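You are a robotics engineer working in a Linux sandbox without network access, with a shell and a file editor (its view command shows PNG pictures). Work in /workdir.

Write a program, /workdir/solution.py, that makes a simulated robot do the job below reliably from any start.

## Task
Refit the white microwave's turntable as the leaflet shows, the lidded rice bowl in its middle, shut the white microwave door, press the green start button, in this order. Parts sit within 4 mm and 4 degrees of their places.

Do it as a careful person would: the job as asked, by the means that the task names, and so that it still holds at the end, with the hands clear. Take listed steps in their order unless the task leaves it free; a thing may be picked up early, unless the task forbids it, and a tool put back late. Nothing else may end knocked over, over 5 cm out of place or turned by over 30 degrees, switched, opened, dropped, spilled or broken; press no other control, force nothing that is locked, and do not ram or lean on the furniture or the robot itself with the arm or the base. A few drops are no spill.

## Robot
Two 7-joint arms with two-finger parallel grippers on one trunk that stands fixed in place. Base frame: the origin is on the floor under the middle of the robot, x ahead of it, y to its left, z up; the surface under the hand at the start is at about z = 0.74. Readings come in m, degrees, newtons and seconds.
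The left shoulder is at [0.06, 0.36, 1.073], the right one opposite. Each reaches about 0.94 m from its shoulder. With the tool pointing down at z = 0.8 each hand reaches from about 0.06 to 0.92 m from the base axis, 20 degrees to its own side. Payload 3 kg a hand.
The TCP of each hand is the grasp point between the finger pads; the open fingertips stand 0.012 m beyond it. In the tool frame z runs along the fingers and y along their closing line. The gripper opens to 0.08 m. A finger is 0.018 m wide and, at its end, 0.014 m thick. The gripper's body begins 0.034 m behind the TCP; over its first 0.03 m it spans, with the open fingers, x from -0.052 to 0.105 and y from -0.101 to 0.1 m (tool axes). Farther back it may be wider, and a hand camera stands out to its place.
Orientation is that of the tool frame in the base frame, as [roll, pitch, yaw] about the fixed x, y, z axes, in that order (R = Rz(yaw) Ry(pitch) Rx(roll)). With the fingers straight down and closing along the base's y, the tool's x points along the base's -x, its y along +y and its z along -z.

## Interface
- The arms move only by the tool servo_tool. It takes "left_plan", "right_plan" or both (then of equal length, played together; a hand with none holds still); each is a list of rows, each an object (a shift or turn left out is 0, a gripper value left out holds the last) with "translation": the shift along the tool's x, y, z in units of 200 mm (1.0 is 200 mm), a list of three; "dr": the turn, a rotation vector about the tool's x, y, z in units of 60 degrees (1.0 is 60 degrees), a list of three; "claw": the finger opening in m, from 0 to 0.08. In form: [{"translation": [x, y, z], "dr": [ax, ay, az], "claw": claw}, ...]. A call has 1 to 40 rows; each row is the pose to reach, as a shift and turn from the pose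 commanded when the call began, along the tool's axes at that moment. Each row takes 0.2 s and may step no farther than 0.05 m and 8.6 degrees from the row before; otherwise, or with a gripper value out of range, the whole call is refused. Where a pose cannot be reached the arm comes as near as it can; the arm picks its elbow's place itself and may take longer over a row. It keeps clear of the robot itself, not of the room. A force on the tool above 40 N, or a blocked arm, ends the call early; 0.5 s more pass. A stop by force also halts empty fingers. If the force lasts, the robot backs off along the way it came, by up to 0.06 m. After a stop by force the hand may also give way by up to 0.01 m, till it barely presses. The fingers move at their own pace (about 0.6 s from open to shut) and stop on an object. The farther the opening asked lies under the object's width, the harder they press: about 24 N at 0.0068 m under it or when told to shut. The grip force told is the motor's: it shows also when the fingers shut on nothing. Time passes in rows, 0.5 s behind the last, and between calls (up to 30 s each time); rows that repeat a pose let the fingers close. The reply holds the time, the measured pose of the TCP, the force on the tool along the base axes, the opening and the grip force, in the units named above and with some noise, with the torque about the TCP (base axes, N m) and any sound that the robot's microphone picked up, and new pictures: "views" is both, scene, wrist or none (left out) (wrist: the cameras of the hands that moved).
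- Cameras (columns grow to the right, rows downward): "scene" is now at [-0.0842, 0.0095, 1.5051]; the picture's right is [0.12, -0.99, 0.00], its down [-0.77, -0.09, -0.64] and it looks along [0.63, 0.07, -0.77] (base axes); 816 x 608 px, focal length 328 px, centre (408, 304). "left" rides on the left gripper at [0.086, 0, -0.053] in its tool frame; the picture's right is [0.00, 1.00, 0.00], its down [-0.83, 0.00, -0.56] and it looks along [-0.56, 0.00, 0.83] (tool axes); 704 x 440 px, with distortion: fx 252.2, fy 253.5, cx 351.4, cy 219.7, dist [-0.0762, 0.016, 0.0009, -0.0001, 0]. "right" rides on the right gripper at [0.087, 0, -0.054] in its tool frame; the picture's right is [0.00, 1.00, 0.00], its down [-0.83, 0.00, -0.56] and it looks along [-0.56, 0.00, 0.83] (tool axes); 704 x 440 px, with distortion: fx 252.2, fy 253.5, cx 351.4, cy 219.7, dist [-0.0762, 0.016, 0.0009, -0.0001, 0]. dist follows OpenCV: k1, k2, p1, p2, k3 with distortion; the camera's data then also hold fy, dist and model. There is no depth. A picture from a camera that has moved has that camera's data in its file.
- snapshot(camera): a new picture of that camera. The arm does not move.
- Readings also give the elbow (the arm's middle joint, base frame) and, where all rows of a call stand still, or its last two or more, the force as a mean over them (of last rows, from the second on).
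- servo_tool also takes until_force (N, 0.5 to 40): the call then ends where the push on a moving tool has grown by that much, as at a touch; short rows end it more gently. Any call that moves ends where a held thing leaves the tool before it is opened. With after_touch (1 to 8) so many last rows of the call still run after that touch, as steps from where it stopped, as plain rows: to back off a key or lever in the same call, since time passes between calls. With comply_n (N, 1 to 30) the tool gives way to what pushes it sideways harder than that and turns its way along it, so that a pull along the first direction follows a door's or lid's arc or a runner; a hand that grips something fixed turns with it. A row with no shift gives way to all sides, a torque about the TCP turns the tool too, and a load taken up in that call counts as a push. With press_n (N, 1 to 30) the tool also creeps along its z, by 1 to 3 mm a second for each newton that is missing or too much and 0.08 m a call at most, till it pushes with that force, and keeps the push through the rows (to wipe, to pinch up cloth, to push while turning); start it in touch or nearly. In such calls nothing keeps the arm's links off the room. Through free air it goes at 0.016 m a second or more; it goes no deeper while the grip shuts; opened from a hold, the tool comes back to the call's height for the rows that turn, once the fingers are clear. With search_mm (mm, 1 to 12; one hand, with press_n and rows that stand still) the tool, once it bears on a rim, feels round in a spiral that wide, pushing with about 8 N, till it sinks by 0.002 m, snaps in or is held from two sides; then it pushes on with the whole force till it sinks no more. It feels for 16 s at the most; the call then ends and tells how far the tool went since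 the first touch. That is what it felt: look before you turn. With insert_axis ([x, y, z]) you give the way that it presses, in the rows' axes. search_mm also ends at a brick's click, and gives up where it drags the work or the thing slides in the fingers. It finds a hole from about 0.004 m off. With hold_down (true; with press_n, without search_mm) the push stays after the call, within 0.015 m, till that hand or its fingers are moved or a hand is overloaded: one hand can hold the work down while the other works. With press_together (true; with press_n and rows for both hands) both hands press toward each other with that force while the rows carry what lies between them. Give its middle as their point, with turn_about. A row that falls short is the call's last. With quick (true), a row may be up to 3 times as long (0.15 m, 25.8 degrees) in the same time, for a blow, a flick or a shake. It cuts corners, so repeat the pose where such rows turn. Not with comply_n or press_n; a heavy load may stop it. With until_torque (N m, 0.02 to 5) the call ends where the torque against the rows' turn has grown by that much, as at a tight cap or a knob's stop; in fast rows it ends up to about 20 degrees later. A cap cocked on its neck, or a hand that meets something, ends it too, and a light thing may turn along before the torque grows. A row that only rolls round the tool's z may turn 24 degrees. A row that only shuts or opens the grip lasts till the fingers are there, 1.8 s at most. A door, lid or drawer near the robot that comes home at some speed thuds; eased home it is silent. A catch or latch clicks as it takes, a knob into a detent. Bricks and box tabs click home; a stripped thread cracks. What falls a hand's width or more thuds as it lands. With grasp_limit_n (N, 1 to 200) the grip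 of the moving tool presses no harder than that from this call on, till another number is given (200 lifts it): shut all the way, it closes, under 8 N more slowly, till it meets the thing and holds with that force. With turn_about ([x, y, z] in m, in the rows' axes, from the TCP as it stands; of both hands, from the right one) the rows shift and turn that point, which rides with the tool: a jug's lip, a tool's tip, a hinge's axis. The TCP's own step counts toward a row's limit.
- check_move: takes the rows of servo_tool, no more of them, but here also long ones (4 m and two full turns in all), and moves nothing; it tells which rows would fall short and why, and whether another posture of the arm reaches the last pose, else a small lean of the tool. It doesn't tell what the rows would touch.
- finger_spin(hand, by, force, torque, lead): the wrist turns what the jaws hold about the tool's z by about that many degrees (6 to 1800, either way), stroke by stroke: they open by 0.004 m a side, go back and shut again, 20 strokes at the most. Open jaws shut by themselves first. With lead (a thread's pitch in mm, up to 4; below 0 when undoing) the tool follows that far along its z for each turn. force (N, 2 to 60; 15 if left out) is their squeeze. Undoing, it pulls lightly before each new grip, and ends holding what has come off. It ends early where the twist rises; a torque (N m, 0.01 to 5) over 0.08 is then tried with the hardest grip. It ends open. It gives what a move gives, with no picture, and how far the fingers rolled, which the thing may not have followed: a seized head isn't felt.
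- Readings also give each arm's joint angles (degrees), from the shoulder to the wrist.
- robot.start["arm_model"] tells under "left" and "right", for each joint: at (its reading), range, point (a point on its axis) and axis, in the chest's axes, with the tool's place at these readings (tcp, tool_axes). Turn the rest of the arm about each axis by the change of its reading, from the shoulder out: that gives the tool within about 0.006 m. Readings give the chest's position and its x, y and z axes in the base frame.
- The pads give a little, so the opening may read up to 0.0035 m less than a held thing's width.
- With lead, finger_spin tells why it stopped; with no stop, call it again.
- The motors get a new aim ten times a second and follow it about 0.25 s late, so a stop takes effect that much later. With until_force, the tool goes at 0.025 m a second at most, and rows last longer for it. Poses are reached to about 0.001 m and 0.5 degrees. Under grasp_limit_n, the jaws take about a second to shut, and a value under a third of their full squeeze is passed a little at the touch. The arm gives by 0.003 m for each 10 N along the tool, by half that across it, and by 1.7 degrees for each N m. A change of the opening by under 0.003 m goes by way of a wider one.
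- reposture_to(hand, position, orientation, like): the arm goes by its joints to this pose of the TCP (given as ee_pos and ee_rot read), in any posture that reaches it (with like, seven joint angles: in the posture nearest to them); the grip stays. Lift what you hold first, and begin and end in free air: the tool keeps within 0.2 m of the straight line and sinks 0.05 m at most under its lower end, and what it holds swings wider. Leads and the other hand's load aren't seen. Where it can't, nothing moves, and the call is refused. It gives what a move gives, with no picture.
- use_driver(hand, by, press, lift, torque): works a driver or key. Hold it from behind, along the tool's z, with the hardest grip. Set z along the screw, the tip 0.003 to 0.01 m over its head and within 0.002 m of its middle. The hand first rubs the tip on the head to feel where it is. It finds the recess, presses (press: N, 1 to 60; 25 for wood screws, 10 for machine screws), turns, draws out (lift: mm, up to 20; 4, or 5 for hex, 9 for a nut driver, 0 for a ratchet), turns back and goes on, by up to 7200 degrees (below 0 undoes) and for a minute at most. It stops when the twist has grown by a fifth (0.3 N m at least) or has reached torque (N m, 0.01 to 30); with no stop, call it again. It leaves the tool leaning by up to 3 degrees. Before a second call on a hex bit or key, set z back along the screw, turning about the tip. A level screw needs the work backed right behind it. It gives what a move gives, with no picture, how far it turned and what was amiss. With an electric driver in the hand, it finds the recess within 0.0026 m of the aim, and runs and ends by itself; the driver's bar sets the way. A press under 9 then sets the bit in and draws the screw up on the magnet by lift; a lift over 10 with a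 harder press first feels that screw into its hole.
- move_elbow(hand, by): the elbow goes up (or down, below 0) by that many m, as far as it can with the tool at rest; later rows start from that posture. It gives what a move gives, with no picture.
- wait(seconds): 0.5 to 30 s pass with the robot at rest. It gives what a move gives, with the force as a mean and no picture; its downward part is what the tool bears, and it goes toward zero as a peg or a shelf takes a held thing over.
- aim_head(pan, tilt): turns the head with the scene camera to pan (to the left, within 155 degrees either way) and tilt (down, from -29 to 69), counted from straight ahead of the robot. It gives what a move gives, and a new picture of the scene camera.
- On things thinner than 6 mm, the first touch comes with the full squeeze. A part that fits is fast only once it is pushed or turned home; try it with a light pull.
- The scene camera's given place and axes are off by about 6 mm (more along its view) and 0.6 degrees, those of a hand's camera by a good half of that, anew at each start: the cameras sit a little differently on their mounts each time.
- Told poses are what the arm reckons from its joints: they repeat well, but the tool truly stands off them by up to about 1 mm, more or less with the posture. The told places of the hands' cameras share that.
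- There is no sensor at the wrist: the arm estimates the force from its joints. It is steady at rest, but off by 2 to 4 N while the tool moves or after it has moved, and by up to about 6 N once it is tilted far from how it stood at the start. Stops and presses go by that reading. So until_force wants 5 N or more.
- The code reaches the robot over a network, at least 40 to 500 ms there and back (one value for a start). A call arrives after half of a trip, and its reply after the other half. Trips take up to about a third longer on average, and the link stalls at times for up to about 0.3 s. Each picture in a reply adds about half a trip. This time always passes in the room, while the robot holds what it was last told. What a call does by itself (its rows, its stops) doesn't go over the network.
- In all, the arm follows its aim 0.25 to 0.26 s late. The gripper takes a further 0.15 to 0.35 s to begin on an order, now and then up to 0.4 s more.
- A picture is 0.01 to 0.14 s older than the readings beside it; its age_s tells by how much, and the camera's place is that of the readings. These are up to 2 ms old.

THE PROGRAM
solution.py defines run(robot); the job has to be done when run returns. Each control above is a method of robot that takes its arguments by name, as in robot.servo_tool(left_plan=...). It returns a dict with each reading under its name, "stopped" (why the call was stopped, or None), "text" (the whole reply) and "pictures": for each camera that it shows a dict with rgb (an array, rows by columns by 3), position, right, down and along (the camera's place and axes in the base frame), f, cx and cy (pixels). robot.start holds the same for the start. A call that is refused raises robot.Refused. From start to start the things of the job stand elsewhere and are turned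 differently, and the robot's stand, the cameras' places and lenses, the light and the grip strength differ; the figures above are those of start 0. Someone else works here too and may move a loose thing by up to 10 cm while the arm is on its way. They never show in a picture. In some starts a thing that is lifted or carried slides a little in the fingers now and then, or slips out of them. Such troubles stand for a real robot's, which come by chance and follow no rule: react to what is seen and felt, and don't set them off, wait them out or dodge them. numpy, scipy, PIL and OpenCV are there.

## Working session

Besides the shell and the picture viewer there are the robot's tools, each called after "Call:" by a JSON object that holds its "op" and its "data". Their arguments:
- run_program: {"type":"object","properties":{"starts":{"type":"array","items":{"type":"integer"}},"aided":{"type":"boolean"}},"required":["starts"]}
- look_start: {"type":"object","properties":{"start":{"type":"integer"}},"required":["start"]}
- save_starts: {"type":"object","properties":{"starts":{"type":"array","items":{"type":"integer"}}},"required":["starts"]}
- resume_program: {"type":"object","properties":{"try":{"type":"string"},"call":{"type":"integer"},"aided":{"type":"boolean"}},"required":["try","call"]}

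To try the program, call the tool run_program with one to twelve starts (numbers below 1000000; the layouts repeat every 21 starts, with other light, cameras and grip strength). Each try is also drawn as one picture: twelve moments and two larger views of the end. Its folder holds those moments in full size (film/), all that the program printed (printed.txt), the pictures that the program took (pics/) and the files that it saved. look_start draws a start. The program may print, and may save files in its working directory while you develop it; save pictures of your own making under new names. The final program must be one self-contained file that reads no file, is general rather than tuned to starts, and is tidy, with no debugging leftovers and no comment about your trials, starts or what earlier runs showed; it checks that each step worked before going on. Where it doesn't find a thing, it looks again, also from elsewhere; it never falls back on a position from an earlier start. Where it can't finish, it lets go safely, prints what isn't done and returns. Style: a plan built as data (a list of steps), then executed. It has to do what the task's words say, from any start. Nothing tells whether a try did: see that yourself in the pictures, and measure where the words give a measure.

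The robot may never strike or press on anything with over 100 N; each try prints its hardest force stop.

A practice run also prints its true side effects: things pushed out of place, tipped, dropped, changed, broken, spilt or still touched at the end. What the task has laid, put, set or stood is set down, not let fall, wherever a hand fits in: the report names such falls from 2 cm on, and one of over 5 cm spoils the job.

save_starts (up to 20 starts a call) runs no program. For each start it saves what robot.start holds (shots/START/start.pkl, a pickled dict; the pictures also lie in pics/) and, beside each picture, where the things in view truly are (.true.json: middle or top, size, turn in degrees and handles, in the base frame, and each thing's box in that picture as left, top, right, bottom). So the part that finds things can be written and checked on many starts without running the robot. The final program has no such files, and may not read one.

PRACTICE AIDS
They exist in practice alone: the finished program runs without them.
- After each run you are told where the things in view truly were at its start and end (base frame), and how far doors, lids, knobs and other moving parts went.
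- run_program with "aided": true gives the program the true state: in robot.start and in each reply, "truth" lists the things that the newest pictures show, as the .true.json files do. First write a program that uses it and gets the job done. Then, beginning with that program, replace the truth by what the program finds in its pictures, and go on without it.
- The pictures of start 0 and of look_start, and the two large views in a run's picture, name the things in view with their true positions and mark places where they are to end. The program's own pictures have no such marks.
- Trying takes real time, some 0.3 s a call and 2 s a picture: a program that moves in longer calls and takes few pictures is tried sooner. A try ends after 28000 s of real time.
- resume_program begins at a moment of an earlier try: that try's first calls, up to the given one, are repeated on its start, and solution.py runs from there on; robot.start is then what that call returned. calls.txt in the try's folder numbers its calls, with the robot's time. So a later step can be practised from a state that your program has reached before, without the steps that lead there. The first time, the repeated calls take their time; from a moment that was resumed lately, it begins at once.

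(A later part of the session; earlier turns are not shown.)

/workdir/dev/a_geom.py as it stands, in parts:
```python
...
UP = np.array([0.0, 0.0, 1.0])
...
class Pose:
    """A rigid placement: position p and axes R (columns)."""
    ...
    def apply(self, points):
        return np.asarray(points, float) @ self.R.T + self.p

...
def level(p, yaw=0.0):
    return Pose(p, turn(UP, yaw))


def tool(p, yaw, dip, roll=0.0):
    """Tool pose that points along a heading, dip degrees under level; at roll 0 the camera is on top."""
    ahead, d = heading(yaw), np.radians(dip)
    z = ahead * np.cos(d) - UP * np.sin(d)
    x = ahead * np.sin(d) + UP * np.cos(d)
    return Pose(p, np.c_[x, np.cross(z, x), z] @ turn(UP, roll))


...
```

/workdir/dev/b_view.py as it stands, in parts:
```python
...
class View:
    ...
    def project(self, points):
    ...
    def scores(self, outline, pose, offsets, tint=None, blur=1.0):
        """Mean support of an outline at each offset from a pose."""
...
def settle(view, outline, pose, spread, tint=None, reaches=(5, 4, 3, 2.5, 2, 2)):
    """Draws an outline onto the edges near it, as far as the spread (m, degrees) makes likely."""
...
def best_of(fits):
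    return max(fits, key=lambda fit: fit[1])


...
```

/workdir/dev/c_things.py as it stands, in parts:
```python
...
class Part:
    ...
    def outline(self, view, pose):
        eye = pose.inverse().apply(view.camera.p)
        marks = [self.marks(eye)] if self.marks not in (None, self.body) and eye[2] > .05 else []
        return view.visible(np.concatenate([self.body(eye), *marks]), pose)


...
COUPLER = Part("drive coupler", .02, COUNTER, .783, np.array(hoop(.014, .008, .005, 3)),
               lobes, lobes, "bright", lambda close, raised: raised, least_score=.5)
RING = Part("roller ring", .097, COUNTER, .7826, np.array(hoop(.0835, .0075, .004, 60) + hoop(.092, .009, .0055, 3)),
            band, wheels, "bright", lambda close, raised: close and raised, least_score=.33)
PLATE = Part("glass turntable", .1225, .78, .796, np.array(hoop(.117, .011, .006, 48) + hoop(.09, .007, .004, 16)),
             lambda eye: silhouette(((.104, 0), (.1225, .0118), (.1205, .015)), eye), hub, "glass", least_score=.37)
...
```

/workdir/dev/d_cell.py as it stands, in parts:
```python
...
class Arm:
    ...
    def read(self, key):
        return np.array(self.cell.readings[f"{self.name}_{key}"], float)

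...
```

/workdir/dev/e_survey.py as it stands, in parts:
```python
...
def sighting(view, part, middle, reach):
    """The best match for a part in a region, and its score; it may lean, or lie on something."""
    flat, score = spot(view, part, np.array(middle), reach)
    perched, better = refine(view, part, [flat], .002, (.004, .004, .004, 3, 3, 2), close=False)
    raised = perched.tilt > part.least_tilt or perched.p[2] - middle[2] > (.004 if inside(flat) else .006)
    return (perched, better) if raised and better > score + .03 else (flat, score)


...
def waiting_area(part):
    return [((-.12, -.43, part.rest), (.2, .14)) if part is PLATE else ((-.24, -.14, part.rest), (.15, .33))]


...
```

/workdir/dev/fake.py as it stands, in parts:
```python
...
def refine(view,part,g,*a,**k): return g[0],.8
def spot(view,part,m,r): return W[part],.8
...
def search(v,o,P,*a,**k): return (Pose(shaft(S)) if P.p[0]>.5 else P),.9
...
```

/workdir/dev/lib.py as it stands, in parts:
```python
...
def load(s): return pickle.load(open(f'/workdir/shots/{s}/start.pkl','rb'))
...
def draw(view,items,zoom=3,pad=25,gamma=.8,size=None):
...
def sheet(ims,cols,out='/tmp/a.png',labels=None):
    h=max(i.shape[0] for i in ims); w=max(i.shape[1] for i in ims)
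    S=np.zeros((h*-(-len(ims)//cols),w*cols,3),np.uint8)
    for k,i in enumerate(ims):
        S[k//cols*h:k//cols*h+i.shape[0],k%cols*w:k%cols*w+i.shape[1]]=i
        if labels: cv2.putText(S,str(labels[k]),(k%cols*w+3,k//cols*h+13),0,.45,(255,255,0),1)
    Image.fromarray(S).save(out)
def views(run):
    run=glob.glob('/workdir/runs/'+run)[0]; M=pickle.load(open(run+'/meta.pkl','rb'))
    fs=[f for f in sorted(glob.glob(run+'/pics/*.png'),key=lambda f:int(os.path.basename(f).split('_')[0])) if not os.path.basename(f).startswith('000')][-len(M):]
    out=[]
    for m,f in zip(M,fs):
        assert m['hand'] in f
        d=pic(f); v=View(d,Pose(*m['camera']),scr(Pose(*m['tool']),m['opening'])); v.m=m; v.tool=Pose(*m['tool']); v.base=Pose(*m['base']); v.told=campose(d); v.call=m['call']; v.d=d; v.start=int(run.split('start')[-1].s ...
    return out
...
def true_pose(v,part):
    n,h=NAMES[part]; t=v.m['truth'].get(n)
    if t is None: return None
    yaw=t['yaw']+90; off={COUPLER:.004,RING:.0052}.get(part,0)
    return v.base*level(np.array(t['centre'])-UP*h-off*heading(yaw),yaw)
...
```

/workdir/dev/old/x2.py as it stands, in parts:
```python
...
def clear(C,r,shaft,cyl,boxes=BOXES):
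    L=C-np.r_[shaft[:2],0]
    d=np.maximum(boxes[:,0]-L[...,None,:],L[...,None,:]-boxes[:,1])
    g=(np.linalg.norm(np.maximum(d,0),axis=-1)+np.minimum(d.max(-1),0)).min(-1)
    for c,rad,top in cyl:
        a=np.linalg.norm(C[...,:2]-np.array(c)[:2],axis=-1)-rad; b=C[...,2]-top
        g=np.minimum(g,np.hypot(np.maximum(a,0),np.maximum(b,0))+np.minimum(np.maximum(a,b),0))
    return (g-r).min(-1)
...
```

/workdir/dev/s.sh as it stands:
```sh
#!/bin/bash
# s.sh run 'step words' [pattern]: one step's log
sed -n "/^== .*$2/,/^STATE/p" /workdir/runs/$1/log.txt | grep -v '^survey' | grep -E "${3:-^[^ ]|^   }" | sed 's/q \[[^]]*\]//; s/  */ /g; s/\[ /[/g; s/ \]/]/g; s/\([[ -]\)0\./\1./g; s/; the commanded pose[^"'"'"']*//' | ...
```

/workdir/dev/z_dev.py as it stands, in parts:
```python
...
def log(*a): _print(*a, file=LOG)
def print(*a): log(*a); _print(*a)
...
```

```bash
cd /workdir/dev; grep -h -A1 '^load.*true \[-0.0[0-3].* 0.8[2-4]' ../runs/04[6-9]*/log.txt ../runs/05*/log.txt | grep -B1 '^    ring' | grep '^load' | sed 's/  */ /g; s/\[ /[/g; s/ \]/]/g; s/\([[ -]\)0\./\1./g' | cut -c1-120; cat > t51.py <<'E'
from lib import *
V=[v for v in views('054_start79') if v.m['load']=='glass turntable']
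ims=[]
for v,w in zip(V[1:2],V[2:3]):
    G=v.tool*Pose(*v.m['hold']); print(v.call,G.p,G.tilt)
    ims.append(draw(v,[(PLATE.outline(v,G),G)],size=(1100,700)))
sheet(ims,1)
E
python3 t51.py
```

```text
load [-.0059 .0016 -.001] tilt 12.8 .45 ERR [2.5 2.4 -.5] -1 true [-.012 .001 .84] yaw 23 tilt 13
load [-.0006 -.0011 -.0053] tilt 13.7 .3 ERR [9.3 15.8 -2.8] 3 true [-.015 -.001 .838] yaw 23 tilt 15
load [-.0053 -.0035 -.0094] tilt 18.4 .51 ERR [5.4 4.7 -1.8] 5 true [-.012 -.004 .834] yaw 13 tilt 17
load [.0009 .004 -.0017] tilt 13.7 .47 ERR [4.9 4.3 -2.] -2 true [-.009 -.001 .841] yaw 14 tilt 11
load [-.0019 .0015 -.0028] tilt 12.1 .48 ERR [2.9 2.3 -.2] -1 true [-.009 -.001 .84] yaw 36 tilt 13
load [.0008 .0007 -.0038] tilt 14.8 .72 ERR [1. .3 1.6] -2 true [-.012 .001 .837] yaw 4 tilt 15
load [-.0047 -.0009 -.0015] tilt 12.8 .62 ERR [-.5 .8 2.] 1 true [-.01 .001 .838] yaw 36 tilt 13
load [-.0037 .0055 -.007] tilt 14.8 .3 ERR [10.4 13.4 -2.1] -3 true [-.015 .002 .835] yaw 21 tilt 16
load [-.0054 -. -.0009] tilt 12.3 .62 ERR [-.5 .1 .1] -3 true [-.008 .001 .844] yaw 34 tilt 12
load [-.0047 .0023 -.0043] tilt 15.0 .6 ERR [1.3 4.2 1.8] 9 true [-.011 -.002 .835] yaw 24 tilt 16
load [-.0053 -.0001 -.0012] tilt 12.2 .68 ERR [-. .2 1.2] -0 true [-.008 .001 .838] yaw 33 tilt 12
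load [-.0093 -.0022 .0012] tilt 12.8 .64 ERR [.1 -.1 1.1] 1 true [-.015 -.002 .842] yaw 22 tilt 13
load [-.0001 .0004 .0017] tilt 12.7 .64 ERR [-.8 1.3 .9] 2 true [-.008 -.001 .84] yaw 30 tilt 13
load [-.0034 -.0048 -.0048] tilt 17.1 .67 ERR [.1 .1 -.] 7 true [-.011 -.005 .834] yaw 9 tilt 17
load [-.0025 .0036 .0009] tilt 13.9 .46 ERR [2.1 3.2 1.2] 2 true [-.013 -. .835] yaw 18 tilt 15
load [-.0029 -.0006 -.0014] tilt 15.1 .64 ERR [.4 -.4 1.2] 1 true [-.012 -. .834] yaw 24 tilt 15
load [.0001 -.0007 .0065] tilt 10.5 .65 ERR [.6 -.3 1.8] 1 true [-.011 -.001 .842] yaw 23 tilt 11
load [.0013 -.0012 .0078] tilt 8.8 .63 ERR [. -.3 1.4] -1 true [-.009 -.001 .841] yaw 18 tilt 10
load [-.0066 .0023 -.0017] tilt 15.6 .67 ERR [1.3 -1.3 1.2] -2 true [-.016 .004 .835] yaw 22 tilt 17
load [-.0025 -.0017 -.0011] tilt 14.2 .55 ERR [-.5 .7 .9] 3 true [-.01 -.003 .835] yaw 10 tilt 14
load [-.0007 .0016 .0045] tilt 11.2 .62 ERR [.5 -1.5 .5] 1 true [-.01 .002 .841] yaw 33 tilt 11
load [-.0035 .0001 -.0095] tilt 20.5 .45 ERR [4.9 1.6 -5.4] 0 true [-.015 -.001 .833] yaw 13 tilt 17
load [-.001 -.0009 .0042] tilt 11.9 .69 ERR [.6 -.2 1.3] -2 true [-.009 -.001 .842] yaw 22 tilt 12
load [-.0017 .0008 .0002] tilt 13.6 .64 ERR [-.8 1.1 .1] 4 true [-.009 -. .839] yaw 17 tilt 14
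load [-.0012 .0009 -.0043] tilt 16.2 .46 ERR [3.5 3.3 .9] 1 true [-.013 -.002 .831] yaw 26 tilt 17
load [-.0008 .0002 .0024] tilt 12.2 .62 ERR [-. .1 .8] 4 true [-.009 -. .839] yaw 16 tilt 12
load [.0001 -.0014 .0011] tilt 12.8 .48 ERR [2.5 .8 -.7] 2 true [-.013 -.002 .839] yaw 9 tilt 13
load [-.0073 .0013 -.0046] tilt 18.3 .57 ERR [1.2 .7 -.5] 2 true [-.018 .001 .833] yaw 22 tilt 18
load [.0001 -.0016 .0056] tilt 10.6 .62 ERR [.7 -1.1 1.2] -1 true [-.013 .001 .842] yaw 14 tilt 11
load [-.0012 -.001 -.0007] tilt 14.1 .65 ERR [1. -.3 .4] -1 true [-.013 . .836] yaw 16 tilt 14
load [-.0002 -.0011 .0006] tilt 13.1 .66 ERR [.2 . .9] 5 true [-.008 -.002 .838] yaw 11 tilt 13
load [-.0014 .0005 -.0037] tilt 15.6 .6 ERR [1.2 -.6 .8] 1 true [-.01 . .833] yaw 30 tilt 16
load [-.0024 .0001 .0003] tilt 13.7 .65 ERR [-.3 -.1 -.2] 2 true [-.01 -. .838] yaw 21 tilt 14
load [-.0063 .0003 -.0094] tilt 20.0 .64 ERR [. -.8 -1.5] -4 true [-.016 .002 .829] yaw 18 tilt 19
load [-.0037 -.0006 -.0088] tilt 20.3 .49 ERR [2.5 2. -3.8] 1 true [-.014 -.002 .833] yaw 22 tilt 18
load [-.0035 .0039 .002] tilt 13.1 .44 ERR [2.3 3.4 .2] 2 true [-.014 . .838] yaw 7 tilt 14
load [-.0023 .0003 .0033] tilt 12.5 .65 ERR [.4 .3 .9] 1 true [-.012 -. .842] yaw 28 tilt 13
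load [.0002 .0029 .0049] tilt 10.6 .66 ERR [-.9 -.6 .3] -1 true [-.011 .004 .843] yaw 19 tilt 11
load [-.0024 -.0014 -.0101] tilt 21.2 .31 ERR [6.9 -.3 -4.4] -5 true [-.018 -.001 .832] yaw 14 tilt 19
load [-.0073 .0029 .001] tilt 15.0 .63 ERR [-.8 .5 1.1] 0 true [-.015 .002 .835] yaw 36 tilt 15
load [-.0005 -.0009 .0074] tilt 9.9 .6 ERR [.7 -.4 2.4] -0 true [-.01 -.001 .843] yaw 29 tilt 10
load [-.0108 -.0068 -.01] tilt 20.0 .61 ERR [-3.8 -8. -5.8] -6 true [-.015 .002 .834] yaw 20 tilt 17
load [-.0015 .0013 .0027] tilt 12.4 .61 ERR [.6 .4 1.2] 0 true [-.01 .001 .839] yaw 21 tilt 12
load [-.0006 -.0018 .0036] tilt 11.6 .66 ERR [-.2 .8 .3] 1 true [-.008 -.003 .841] yaw 23 tilt 12
load [-.0041 .0013 -.0053] tilt 16.8 .64 ERR [.4 .5 -.4] 1 true [-.013 .001 .833] yaw 16 tilt 17
load [-.0061 -.0049 -.0044] tilt 16.2 .62 ERR [-2.8 -5.8 -4.3] -6 true [-.013 .001 .835] yaw 20 tilt 14
197 [-0.0096  0.0006  0.8386] 13.000000000000194
```

View /tmp/a.png

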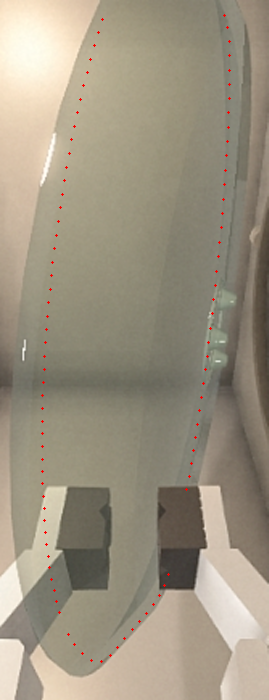

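```bash
cd /workdir/dev; cat > t52.py <<'E'
import glob,re,numpy as np
np.set_printoptions(precision=1,suppress=True,linewidth=200)
def nums(s): return [float(x) for x in re.findall(r'-?\d+\.?\d*(?:e-?\d+)?',s)]
R=[]
for f in sorted(glob.glob('/workdir/runs/04[6-9]*/log.txt')+glob.glob('/workdir/runs/05*/log.txt')):
    L=[l for l in open(f) if not l.startswith('  #')]
    idx=[i for i,l in enumerate(L) if l.startswith('    ring')]
    if len(idx)<2 or not L[idx[0]-2].startswith('load'): continue
    a0,a,b=nums(L[idx[0]-2]),nums(L[idx[0]-1]),nums(L[idx[1]-1])
    if len(a)<13: continue
    r0,r1=nums(L[idx[0]])[:2],nums(L[idx[1]])[:2]
    T=np.array(a[9:11])*1e3; M=T+a[5:7]
    R.append([int(f.split('/')[-2].split('start')[1].split('_')[0]),a[3],a[4]*100,*M,*T,*(np.array(b[9:11])*1e3-r0),*(np.array(r1)-r0),*b[5:7]])
R=np.array(R); print('start tilt score Mx My Tx Ty landx landy ringdx ringdy err2'); print(R[np.argsort(R[:,7])][[0,1,2,3,4,5,-8,-7,-6,-5,-4,-3,-2,-1]])
t,s,Mx,My,Tx,Ty=R[:,1:7].T
def rep(n,e): print(n,'mean %.1f sd %.2f min %.1f max %.1f'%(e.mean(),e.std(),e.min(),e.max()))
rep('land',R[:,7]); rep('raw x',Mx-Tx); rep('const',-12-Tx)
c=np.polyfit(t,Tx,1); print(c.round(2).tolist()); P=np.polyval(c,t); rep('tilt',P-Tx)
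for k in (1,1.5,2,3): rep('tilt+clip %.1f'%k,P+np.clip(Mx-P,-k,k)-Tx)
for k in (1,2,3): rep('const+clip %.1f'%k,np.clip(Mx,-12-k,-12+k)-Tx)
rep('y0',0-Ty)
for k in (1,2): rep('y clip',np.clip(My,-k,k)-Ty)
for g in (.3,.5,.6,.8): rep('x-g*y %.1f'%g,Mx-g*My-Tx); rep('  clip',np.clip(Mx-g*My,-16,-9)-Tx); rep('  mix',(np.clip(Mx-g*My,-16,-9)+P)/2-Tx)
E
python3 t52.py
```

```text
start tilt score Mx My Tx Ty landx landy ringdx ringdy err2
[[ 23.   13.7  30.   -5.7  14.8 -15.   -1.  -24.6 -14.    3.   -1.2   9.5  10.8]
 [ 33.   14.8  30.   -4.6  15.4 -15.    2.  -21.3 -10.9   4.   -2.2   0.2   1.1]
 [ 26.   13.7  47.   -4.1   3.3  -9.   -1.  -19.1  -1.5   5.1  -1.    0.5   2. ]
 [ 21.   12.8  45.   -9.5   3.4 -12.    1.  -16.5   0.2   5.    0.2  -0.4   0.6]
 [ 24.   18.4  51.   -6.6   0.7 -12.   -4.  -16.   -2.3   6.1   1.3   0.2  -0.2]
 [ 47.    8.8  63.   -9.   -1.3  -9.   -1.  -16.    2.3   3.1   0.1  -0.3  -0.4]
 [ 63.   12.2  62.   -9.    0.1  -9.   -0.  -10.7  -1.    4.   -1.   -0.3  -0.3]
 [ 74.   12.5  65.  -11.6   0.3 -12.   -0.  -10.   -1.6   4.   -1.    0.4   0.1]
 [ 31.   14.8  72.  -11.    1.3 -12.    1.   -9.6   0.4   3.    0.    0.    0. ]
 [ 70.   13.7  65.  -10.3  -0.1 -10.   -0.   -9.1  -1.5   0.    0.    0.2  -0.5]
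 [ 24.   17.1  67.  -10.9  -4.9 -11.   -5.   -8.9   0.5   4.   -3.8  -0.5   1.1]
 [ 71.   20.   64.  -16.    1.2 -16.    2.   -8.3   0.3   4.    0.1   1.5  -1. ]
 [ 83.   16.2  62.  -15.8  -4.8 -13.    1.   -6.6   7.4  -1.    0.   -0.1   0.1]
 [ 79.   20.   61.  -18.8  -6.  -15.    2.   -2.6   8.9 -14.    8.3  -0.8  -4.8]]
land mean -12.9 sd 3.48 min -24.6 max -2.6
raw x mean 1.3 sd 2.66 min -3.8 max 10.4
const mean -0.2 sd 2.71 min -4.0 max 6.0
[-0.6, -3.32]
tilt mean 0.0 sd 2.06 min -3.1 max 4.0
tilt+clip 1.0 mean 0.4 sd 1.65 min -2.1 max 4.5
tilt+clip 1.5 mean 0.5 sd 1.55 min -1.8 max 5.0
tilt+clip 2.0 mean 0.6 sd 1.55 min -2.3 max 5.5
tilt+clip 3.0 mean 0.8 sd 1.78 min -3.3 max 6.5
const+clip 1.0 mean 0.4 sd 2.33 min -3.0 max 6.9
const+clip 2.0 mean 0.8 sd 2.05 min -2.0 max 6.9
const+clip 3.0 mean 1.0 sd 1.96 min -2.0 max 6.9
y0 mean 0.2 sd 1.83 min -4.0 max 5.0
y clip mean 0.4 sd 1.63 min -3.0 max 4.7
y clip mean 0.5 sd 1.69 min -4.0 max 4.7
x-g*y 0.3 mean 1.1 sd 2.02 min -2.0 max 7.3
  clip mean 0.8 sd 1.91 min -1.9 max 7.3
  mix mean 0.4 sd 1.65 min -2.1 max 4.7
x-g*y 0.5 mean 0.9 sd 1.85 min -2.6 max 7.6
  clip mean 0.6 sd 1.73 min -2.6 max 7.6
  mix mean 0.3 sd 1.53 min -2.1 max 4.8
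x-g*y 0.6 mean 0.8 sd 1.87 min -2.9 max 7.7
  clip mean 0.6 sd 1.73 min -2.9 max 7.7
  mix mean 0.3 sd 1.49 min -2.1 max 4.8
x-g*y 0.8 mean 0.7 sd 2.13 min -3.6 max 7.9
  clip mean 0.4 sd 1.86 min -3.6 max 7.9
  mix mean 0.2 sd 1.49 min -2.1 max 5.0
```

```bash
cd /workdir/dev; cat > t53.py <<'E'
from lib import *
for r in sorted(glob.glob('/workdir/runs/054_*')+glob.glob('/workdir/runs/049_*')):
    V=[v for v in views(os.path.basename(r)) if v.m['load']=='glass turntable' and v.tool.p[0]>-.15 and v.tool.dip>20][:4]
    out=[]
    for v in V:
        T=true_pose(v,RING)
        if T is None: out.append('   ?   '); continue
        P,s=refine(v,RING,[level((.002,0,RING.seat),T.yaw)],.024,(.003,.003,0,0,0,2))
        out.append('d%.0f T%3.0f,%3.0f E%4.1f,%4.1f s%.2f'%(v.tool.dip,*(T.p[:2]*1e3),*((P.p-T.p)[:2]*1e3),s)); v.fields.clear()
    print(r[-2:],' | '.join(out))
E
python3 t53.py; grep -h '^   ref.*ERR' ../runs/04[89]*/log.txt ../runs/054*/log.txt | sed 's/.*\] \([0-9.]*\) ERR.*/\1/' | sort -n | tr '\n' ' '; echo; for s in "set the glass" "centre the" "still"; do for r in ../runs/04[89]_* ../runs/054_*; do ./s.sh $(basename $r) "$s" 'inspect roller'; done | awk '{print $8}' | sort -n | head -12 | tr '\n' ' '; echo; done
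```

```text
60 d25 T  1, -3 E 2.7,-0.2 s0.46 | d26 T  0, -3 E 2.9,-0.6 s0.41 | d37 T -2, -3 E 3.4,-0.7 s0.54
61 d25 T  5,  0 E 1.4, 1.4 s0.36 | d26 T  5,  0 E 1.6, 0.9 s0.31 | d37 T  3,  0 E 1.5, 0.7 s0.41
62 d24 T  4, -0 E 1.8, 2.5 s0.35 | d25 T  3, -0 E 3.1,-0.5 s0.32 | d37 T  2, -0 E 3.3,-0.3 s0.44
63 d25 T  3,  1 E 1.6,-0.2 s0.31 | d25 T  3,  1 E 1.7,-0.6 s0.28 | d36 T  2,  1 E 1.4,-0.6 s0.38
64 d24 T  3, -1 E 1.6,-0.4 s0.42 | d26 T  3, -1 E 1.2,-0.7 s0.40 | d37 T  1, -1 E 1.7,-0.3 s0.45
65 d25 T  1, -1 E 3.9, 0.1 s0.27 | d24 T  0, -1 E 3.7,-0.3 s0.32 | d36 T -2, -1 E 3.2,-0.3 s0.35
66 d24 T  1, -1 E 3.1,-0.3 s0.28 | d24 T  0, -1 E 4.6,-0.6 s0.28 | d36 T -1, -1 E 4.7,-1.1 s0.36
67 d25 T  1,  0 E 3.0, 0.1 s0.33 | d25 T  1,  0 E 2.6,-0.3 s0.36 | d36 T -1,  0 E 1.9,-0.6 s0.46
68 d24 T  5,  1 E 0.3, 1.8 s0.43 | d26 T  4,  1 E 1.2, 0.5 s0.44 | d37 T  3,  1 E 1.0, 0.4 s0.48
69 d25 T  3, -1 E 2.1,-0.7 s0.40 | d26 T  2, -1 E 2.9,-1.0 s0.35 | d37 T  0, -1 E 2.9,-1.2 s0.44
70 d25 T -2,  4 E 1.0,-1.3 s0.36 | d26 T -2,  4 E 0.4,-1.5 s0.39 | d37 T -4,  4 E 1.1,-1.6 s0.48
71 d25 T  1, -0 E 2.5,-0.4 s0.36 | d25 T  1, -0 E 1.9,-0.5 s0.39 | d37 T  0, -0 E 2.0,-0.1 s0.43
72 d24 T  4, -5 E 1.7, 3.1 s0.39 | d25 T  3, -5 E 2.5, 2.6 s0.39 | d37 T -0, -5 E 1.6, 2.3 s0.48 | d26 T  3, -5 E 2.2, 2.7 s0.48
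73 d24 T  3, -0 E 3.6, 0.2 s0.34 | d25 T  2, -0 E 3.1, 0.5 s0.37 | d36 T -0, -0 E 2.6, 0.3 s0.36 | d27 T -3,  4 E 3.4, 0.2 s0.36
74 d25 T  1,  3 E 2.6,-0.2 s0.33 | d26 T  0,  3 E 2.6,-0.6 s0.35 | d37 T -1,  3 E 2.6,-0.8 s0.44
75 d25 T  4,  2 E 1.9, 0.2 s0.45 | d26 T  3,  2 E 2.4, 0.0 s0.40 | d36 T  2,  2 E 1.5,-0.1 s0.49
76 d25 T  2,  0 E 1.9,-0.2 s0.37 | d25 T  1,  0 E 2.4,-0.5 s0.33 | d38 T -2,  0 E 2.1, 0.2 s0.35 | d27 T -9, -1 E 2.3,-0.1 s0.37
77 d24 T  5,  1 E 1.7, 1.2 s0.34 | d25 T  5,  1 E 1.1, 0.8 s0.41 | d36 T  2,  1 E 1.7, 0.5 s0.40 | d26 T -8,-51 E25.6,68.3 s0.21
78 d25 T -1, -1 E 4.7,-0.1 s0.31 | d26 T -1, -1 E 4.6,-0.2 s0.31 | d37 T -2, -1 E 5.8,-0.8 s0.35
79 d25 T-18,  8 E 5.2,-0.8 s0.38 | d26 T-18,  8 E 4.6,-0.3 s0.44 | d36 T-20, 12 E 2.6,-0.2 s0.31
80 d25 T  1, -0 E 3.3,-0.4 s0.33 | d25 T  1, -1 E 2.9, 0.9 s0.29 | d36 T -1, -0 E 3.5,-0.3 s0.36
81 d24 T  3, -0 E 2.2, 0.1 s0.39 | d26 T  3, -1 E 1.5, 1.4 s0.34 | d36 T  2, -0 E 1.6,-0.2 s0.48
82 d25 T  2,  3 E 1.1,-0.1 s0.41 | d26 T  2,  3 E 0.7,-0.3 s0.40 | d37 T  1,  3 E 0.4,-0.1 s0.49
83 d26 T -1,  1 E 0.4,-1.1 s0.42 | d26 T -2,  1 E 1.8,-0.8 s0.44 | d36 T -3,  1 E 2.6,-1.1 s0.45
0.05 0.5 0.51 0.51 0.54 0.56 0.56 0.56 0.57 0.57 0.6 0.6 0.6 0.61 0.61 0.61 0.61 0.62 0.62 0.62 0.62 0.62 0.63 0.63 0.64 0.65 0.65 0.66 0.66 0.67 0.67 0.67 0.67 0.67 0.68 0.68 0.68 0.68 0.69 0.71 0.71 
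  .12 .13 .15 .2 .33 .4 .41 .44 .45 .45 
  .08 .1 .14 .14 .19 .34 .37 .4 .41 .41 
     .06 .14 .17 .23 .24 .24 .24 
```

```bash
cd /workdir/dev; cat > t54.py <<'E'
from lib import *
for r in sorted(glob.glob('/workdir/runs/054_*')+glob.glob('/workdir/runs/048_*')):
    V=[v for v in views(os.path.basename(r)) if v.m['by']==['look_from','find']]
    out=[]
    for v in V[:2 if r.endswith('77') else 1]+V[-1:]:
        T=true_pose(v,COUPLER)
        P,s=best_of(sighting(v,COUPLER,*g) for g in waiting_area(COUPLER))
        out.append('%s s%.2f'%('hit ' if T and np.linalg.norm(P.p-T.p)<.01 else 'miss',s)); v.fields.clear()
    print(r[-2:],' | '.join(out),end=' ;; ')
E
time python3 t54.py; grep -h '^inspect drive' ../runs/04[689]*/log.txt ../runs/054_start{72,73,74,75,76,78,79,80,81,82,83}/log.txt | sed 's/.*\] [-0-9]* \([0-9.]*\) ERR.*/\1/' | sort -n | tr '\n' ' '
```

```text
23 hit  s0.72 | miss s0.31 ;; 24 hit  s0.77 | miss s0.31 ;; 27 hit  s0.77 | hit  s0.55 ;; 33 hit  s0.79 | miss s0.50 ;; 37 hit  s0.77 | miss s0.45 ;; 41 hit  s0.58 | miss s0.48 ;; 43 hit  s0.77 | miss s0.53 ;; 47 hit  s0.49 | miss s0.38 ;; 49 hit  s0.72 | miss s0.34 ;; 55 hit  s0.68 | miss s0.33 ;; 56 hit  s0.54 | miss s0.31 ;; 59 hit  s0.65 | miss s0.26 ;; 72 hit  s0.74 | miss s0.39 ;; 73 hit  s0.76 | miss s0.30 ;; 74 hit  s0.71 | miss s0.33 ;; 75 hit  s0.81 | miss s0.38 ;; 76 hit  s0.70 | miss s0.29 ;; 77 miss s0.34 | miss s0.32 | miss s0.30 ;; 78 hit  s0.74 | miss s0.28 ;; 79 hit  s0.77 | miss s0.35 ;; 80 hit  s0.56 | miss s0.36 ;; 81 hit  s0.72 | miss s0.31 ;; 82 hit  s0.72 | miss s0.28 ;; 83 hit  s0.67 | miss s0.32 ;; 0.53 0.53 0.54 0.54 0.55 0.55 0.55 0.56 0.56 0.56 0.56 0.58 0.59 0.59 0.6 0.6 0.61 0.61 0.61 0.62 0.62 0.63 0.63 0.63 0.64 0.64 0.64 0.64 0.64 0.65 0.65 0.65 0.65 0.65 0.65 0.66 0.68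 0.68 0.68 0.68 0.68 0.7 0.7 0.7 0.7 0.71 0.71 0.71 0.72 0.72 0.72 0.72 0.72 0.73 0.75 0.76 
real	2m38.300s
user	2m26.294s
sys	0m2.349s
```

```bash
cd /workdir/dev; cat > t54.py <<'E'
from lib import *
ims=[];lab=[]
for r,ks in (('054_start77',(0,1)),('048_start47',(0,)),('054_start80',(0,)),('048_start56',(0,)),('048_start41',(0,))):
    V=[v for v in views(r) if v.m['by']==['look_from','find']]
    for k in ks:
        v=V[k]; T=true_pose(v,COUPLER); P,s=spot(v,COUPLER,T.p,(.006,.006))
        o=COUPLER.outline(v,P)
        print(r,k,P.p,round(float(s),2),len(o),[round(float(settle(v,o,P,(.003,.003,0,0,0,8),t,(3,2,2))[1]),2) for t in (None,'bright','yellow')], v.scores(COUPLER.body(UP),P,np.zeros((1,6)),'bright',1.5))
        u=v.project(P.apply([(.012,0,.012),(-.02,0,0)])).round().astype(int); print('   ',[v.rgb[y-1:y+2,x-1:x+2].mean((0,1)).round() for x,y in u])
        ims.append(draw(v,[(o,P)],size=(230,230),pad=14)); lab.append(r[-2:])
for r in ('048_start33','048_start43','048_start41','048_start37'):
    v=[v for v in views(r) if v.m['by']==['look_from','find']][-1]
    P,s=best_of(sighting(v,COUPLER,*g) for g in waiting_area(COUPLER)); o=COUPLER.outline(v,P); print(r,P.p,s,len(o)); ims.append(draw(v,[(o,P)],size=(230,230),pad=14)); lab.append('false')
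sheet(ims,5,labels=lab)
E
time python3 t54.py
```

```text
054_start77 0 [-0.3594 -0.0292  0.7399] 0.36 36 [0.41, 0.38, 0.15] [0.2909]
    [array([123., 121., 109.], dtype=float32), array([54., 58., 56.], dtype=float32)]
054_start77 1 [-0.3593 -0.0287  0.7399] 0.75 36 [0.75, 0.75, 0.3] [0.7058]
    [array([77., 75., 66.], dtype=float32), array([49., 53., 51.], dtype=float32)]
048_start47 0 [-0.3408 -0.2719  0.7401] 0.49 36 [0.51, 0.49, 0.26] [0.421]
    [array([111.,  98.,  81.], dtype=float32), array([54., 50., 45.], dtype=float32)]
054_start80 0 [-0.2936  0.0336  0.74  ] 0.56 36 [0.56, 0.56, 0.29] [0.5094]
    [array([108., 101.,  86.], dtype=float32), array([78., 78., 73.], dtype=float32)]
048_start56 0 [-0.3603 -0.0286  0.74  ] 0.54 36 [0.53, 0.54, 0.18] [0.4516]
    [array([121., 106.,  87.], dtype=float32), array([105.,  90.,  74.], dtype=float32)]
048_start41 0 [-0.1769 -0.1598  0.7401] 0.58 36 [0.58, 0.58, 0.17] [0.53]
    [array([152., 131., 106.], dtype=float32), array([134., 122., 111.], dtype=float32)]
048_start33 [-0.1475 -0.2238  0.74  ] 0.49667976299921673 8
048_start43 [-0.1639  0.1487  0.74  ] 0.5322950306263837 22
048_start41 [-0.1484 -0.2263  0.74  ] 0.47621375653478837 10
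048_start37 [-0.1471 -0.224   0.74  ] 0.4517485164105892 36
real	0m25.179s
user	0m23.135s
sys	0m1.082s
```

View /tmp/a.png

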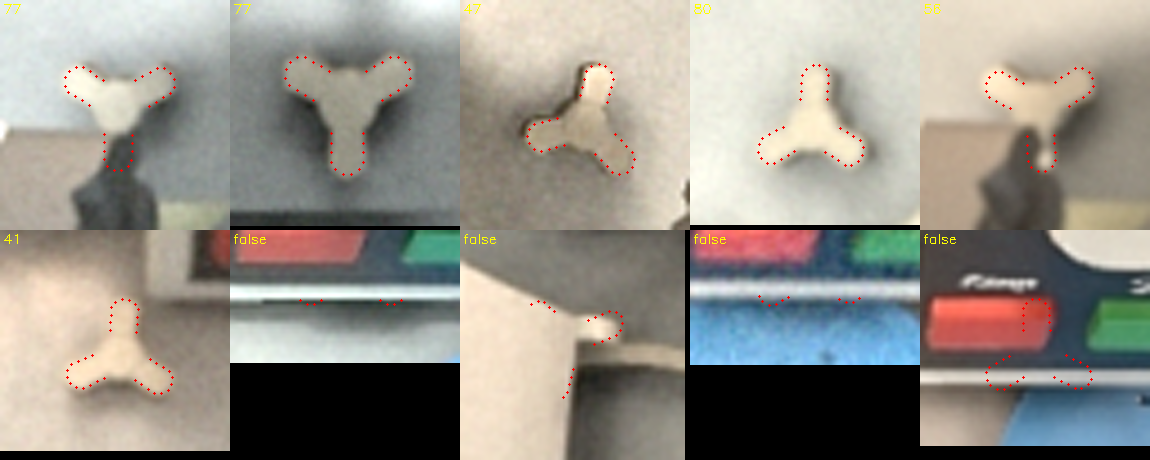

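```bash
cd /workdir/dev; cat > t55.py <<'E'
import pickle,glob,re,numpy as np
np.set_printoptions(precision=3,suppress=True)
N={'drive coupler':'drive coupler','roller ring':'roller ring','glass turntable':'small glass turntable','rice bowl':'bowl of lemon rice','lid':'splatter lid'}
for d in sorted(glob.glob('/workdir/runs/0[345]*')):
    try: M=pickle.load(open(d+'/meta.pkl','rb')); L=open(d+'/log.txt').read().split('\n')
    except Exception: continue
    last=None
    for i,l in enumerate(L):
        if l.startswith('  #') and ' o0' in l:
            m=re.search(r'#(\d+).*?\[(.*?)\] h(-?\d+) d(-?\d+).* o([\d.]+) g(\d+)',l); n,p,h,dp,o,g=m.groups(); p=np.array(p.split(),float)
            if last and int(last[2])>5 and int(g)>5 and last[1]>.002 and float(o)<.001 or 'left the tool' in l:
                n=int(n); A={};B={}
                for m in M:
                    if m['call']<n: A.update(m['truth']); base=m['base']
                    else: B={**m['truth'],**B}
                k=min((k for k in N.values() if k in A),key=lambda k:np.linalg.norm(base[1]@A[k]['centre']+base[0]-last[0])-{'roller ring':.083,'bowl of lemon rice':.056,'small glass turntable':.09}.get(k,0)*(last[1]<.015))
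                if k in B: a,b=[base[1]@X[k]['centre']+base[0] for X in (A,B)]; print(d[-11:],n,k[-7:],'from',last[0],'to',p,'h',h,'part',a,'moved',b-a,'tilt',B[k]['tilt'])
            last=(p,float(o),g)
E
python3 t55.py | uniq; ./s.sh 054_start76 "on the shaft" | head; ./s.sh 054_start73 "set the glass" . | head -30; ./s.sh 054_start78 "on the shaft" . | grep -v 'repo t' | head -16
```

```text
== put the drive coupler on the shaft
trip right h-21 d83 w .0086 drag [. .] to [-.34 .04 .74] -100 cost 9.3 10s
confirm [-.0008 -.0005 .] .79 ERR [1.3 -.6 -.1] 0 true [-.184 -.088 .74] yaw -21 tilt 0
confirm [.0003 .0001 .] .7 ERR [1.6 -.4 -.1] 0 true [-.184 -.088 .74] yaw -21 tilt 0
put the drive coupler on the shaft: the right arm did not get through: stopped in row 8 (right hand): the held thing left the tool
trip NONE [-.143 -.093 .74] -22 tilt 0
trip right h-10 d48 w .0337 drag [-.02 .] to [-.34 -.24 .74] -20 cost 7.2 14s
confirm [-. -.001 .] .73 ERR [1.4 -1.5 .4] -0 true [-.29 -.134 .74] yaw 0 tilt 0
confirm [-.0003 . .] .79 ERR [1.2 -1.4 .4] -0 true [-.29 -.134 .74] yaw 0 tilt 0
load [.0025 -.0045 .0039] tilt 4.8 .75 ERR [.5 -1.4 -.5] -6 true [-.286 -.137 .824] yaw 5 tilt 4
== set the glass turntable on the coupler
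 #152 r serv t400 [-.3289 -.1709 .9998] h0 d50 F [1.7 -.8 -.1] o0.0799 g0 
trip right h-15 d-5 w .008 drag [. .] to [. . .796] 8 cost 1.8 1s
 #154 r serv t408 [-.2795 -.4361 .8307] h-15 d30 F [2.7 .6 -.3] o0.0799 g0 
confirm [.0009 -.0009 .] .56 ERR [.9 .2 -.] 4 true [-.15 -.473 .78] yaw -10 tilt 0
 #156 r serv t411 [-.2796 -.4359 .8307] h-15 d30 F [2.7 .4 -.7] o0.0799 g0 
 #157 r serv t413 [-.2663 -.4424 .8123] h-14 d30 F [1.6 .7 1.5] o0.0799 g0 
 #158 r serv t416 [-.2321 -.4514 .8115] h-14 d30 F [.2 -.7 .5] o0.0799 g0 
 #159 r serv t418 [-.2321 -.4516 .8116] h-14 d29 F [2.4 -1. .6] o0.0090 g28 
 #160 r serv t422 [-.2316 -.4506 .8492] h-14 d1 F [2.6 .3 -7.1] o0.0081 g28 
 #161 r serv t424 [-.2326 -.4515 .9152] h-14 d-0 F [2.1 -.5 -7.1] o0.0083 g28 
load [.0001 .0001 .0074] tilt 1.0 .59 ERR [. -. 1.8] 1 true [-.133 -.476 .908] yaw -10 tilt 1
 #163 r serv t434 [-.1456 -.0071 .8779] h2 d-0 F [.7 . -6.2] o0.0084 g28 
 #164 r serv t436 [-.1089 -.0043 .8636] h2 d0 F [1.8 -.3 -6.5] o0.0064 g28 
 #165 r serv t437 [-.1089 -.0042 .8635] h2 d-0 F [2.7 .1 -6.1] o0.0095 g18 
load [-.0035 .0039 .002] tilt 13.1 .44 ERR [2.3 3.4 .2] 2 true [-.014 . .838] yaw 7 tilt 14  ring [-2.1 -.5] coupler 9 F [2.7 .1 -6.1]
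 #167 r serv t439 [-.1065 -.0077 .8636] h2 d-0 F [1.8 .8 -5.7] o0.0095 g18 
 #168 r serv t444 [-.1113 -.0079 .8253] h2 d24 F [.6 .1 1.5] o0.0101 g18 
load [-.0061 -.0016 .0001] tilt 8.2 .69 ERR [1.2 .3 .8] 3 true [-.017 -.002 .808] yaw 8 tilt 8  ring [2.9 -.4] coupler 9 F [.6 .1 1.5]
 #170 r serv t448 [-.0926 -.007 .8243] h2 d25 F [.9 -.4 .3] o0.0105 g17 
load [-.0006 .0003 .0015] tilt 7.2 .71 ERR [.2 .3 1.2] 4 true [.002 -.001 .808] yaw 8 tilt 7  ring [1.9 -.4] coupler 9 F [.9 -.4 .3]
 #172 r serv t451 [-.0938 -.0065 .8088] h2 d36 F [2. -1.1 3.8] o0.0174 g17 
load [-.0023 .0002 -.0002] tilt 2.3 .75 ERR [.6 .5 1.] 2 true [-.001 -.001 .8] yaw 8 tilt 3  ring [-.1 -.5] coupler 9 F [2. -1.1 3.8]
 #174 r serv t453 [-.0934 -.0062 .8085] h2 d36 F [.3 -1.8 4.1] o0.0175 g17 
 #175 r serv t455 [-.0905 -.0062 .8111] h2 d38 F [8.1 1.5 3.7] o0.0246 g0 
 #176 r serv t460 [-.1537 -.0067 .8223] h2 d38 F [3.4 -1.2 -.7] o0.0260 g0 
 #177 r serv t463 [-.1298 .0006 .8619] h0 d20 F [.6 -.1 -.4] o0.0260 g0 
 #178 r serv t466 [-.1298 .0004 .8617] h-0 d20 F [.9 -.2 -.2] o0.0798 g0 
inspect roller ring [-.0082 .0005 .7826] -1 .51 ERR [.9 1. .6] -0 true [-.009 -.001 .782] yaw -1 tilt 0
inspect glass turntable [.0058 .0001 .8009] -52 .41 ERR [18.7 2.7 -.1] -59 true [-.013 -.003 .801] yaw 7 tilt 6
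== put the drive coupler on the shaft
 #15 r serv t35 [-.3305 -.1696 1.0006] h-0 d50 F [-1.1 -3.7 -2.] o0.0800 g0 
trip right h56 d70 w .03 drag [. .] to [-.34 -.2 .74] 0 cost 10.4 19s
trip right h26 d58 w .0337 drag [. .] to [-.34 -.24 .74] 20 cost 10.1 14s
 #17 r serv t68 [-.2392 -.0094 .8103] h56 d70 F [-3.3 -2.3 -1.5] o0.0800 g0 
confirm [-.0015 -.0018 .] .75 ERR [1.3 1.1 .] 0 true [-.232 -.004 .74] yaw 26 tilt 0
 #19 r serv t72 [-.2393 -.0092 .8106] h56 d70 F [-2.9 -1.7 -2.1] o0.0439 g0 
 #20 r serv t74 [-.236 -.0038 .7718] h56 d70 F [-3.1 -1.1 -.3] o0.0439 g0 
confirm [-.0008 .0001 .] .77 ERR [.5 1.2 .] -1 true [-.232 -.004 .74] yaw 26 tilt 0
 #22 r serv t79 [-.2363 .0008 .7561] h56 d70 F [.2 -1.1 .7] o0.0439 g0 
 #23 r serv t82 [-.2358 .0001 .7562] h56 d70 F [-.7 .5 -.2] o0.0093 g14 
 #24 r serv t83 [-.2358 .0001 .7562] h56 d70 F [-.8 .5 -.3] o0.0442 g0 
 #25 r serv t86 [-.2406 -.0088 .8092] h55 d70 F [-1.4 .4 -4.4] o0.0442 g0 
put the drive coupler on the shaft: the fingers missed the drive coupler
 #26 r serv t88 [-.3284 -.1696 1.0005] h-0 d50 F [-1.3 -.6 -1.7] o0.0442 g0 
 #27 r serv t90 [-.3284 -.1695 1.0005] h-0 d50 F [-1. -.7 -.9] o0.0800 g0 Traceback (most recent call last):
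  File "/workdir/dev/t55.py", line 10, in <module>
    m=re.search(r'#(\d+).*?\[(.*?)\] h(-?\d+) d(-?\d+).* o([\d.]+) g(\d+)',l); n,p,h,dp,o,g=m.groups(); p=np.array(p.split(),float)
                                                                                            ^^^^^^^^
AttributeError: 'NoneType' object has no attribute 'groups'
```

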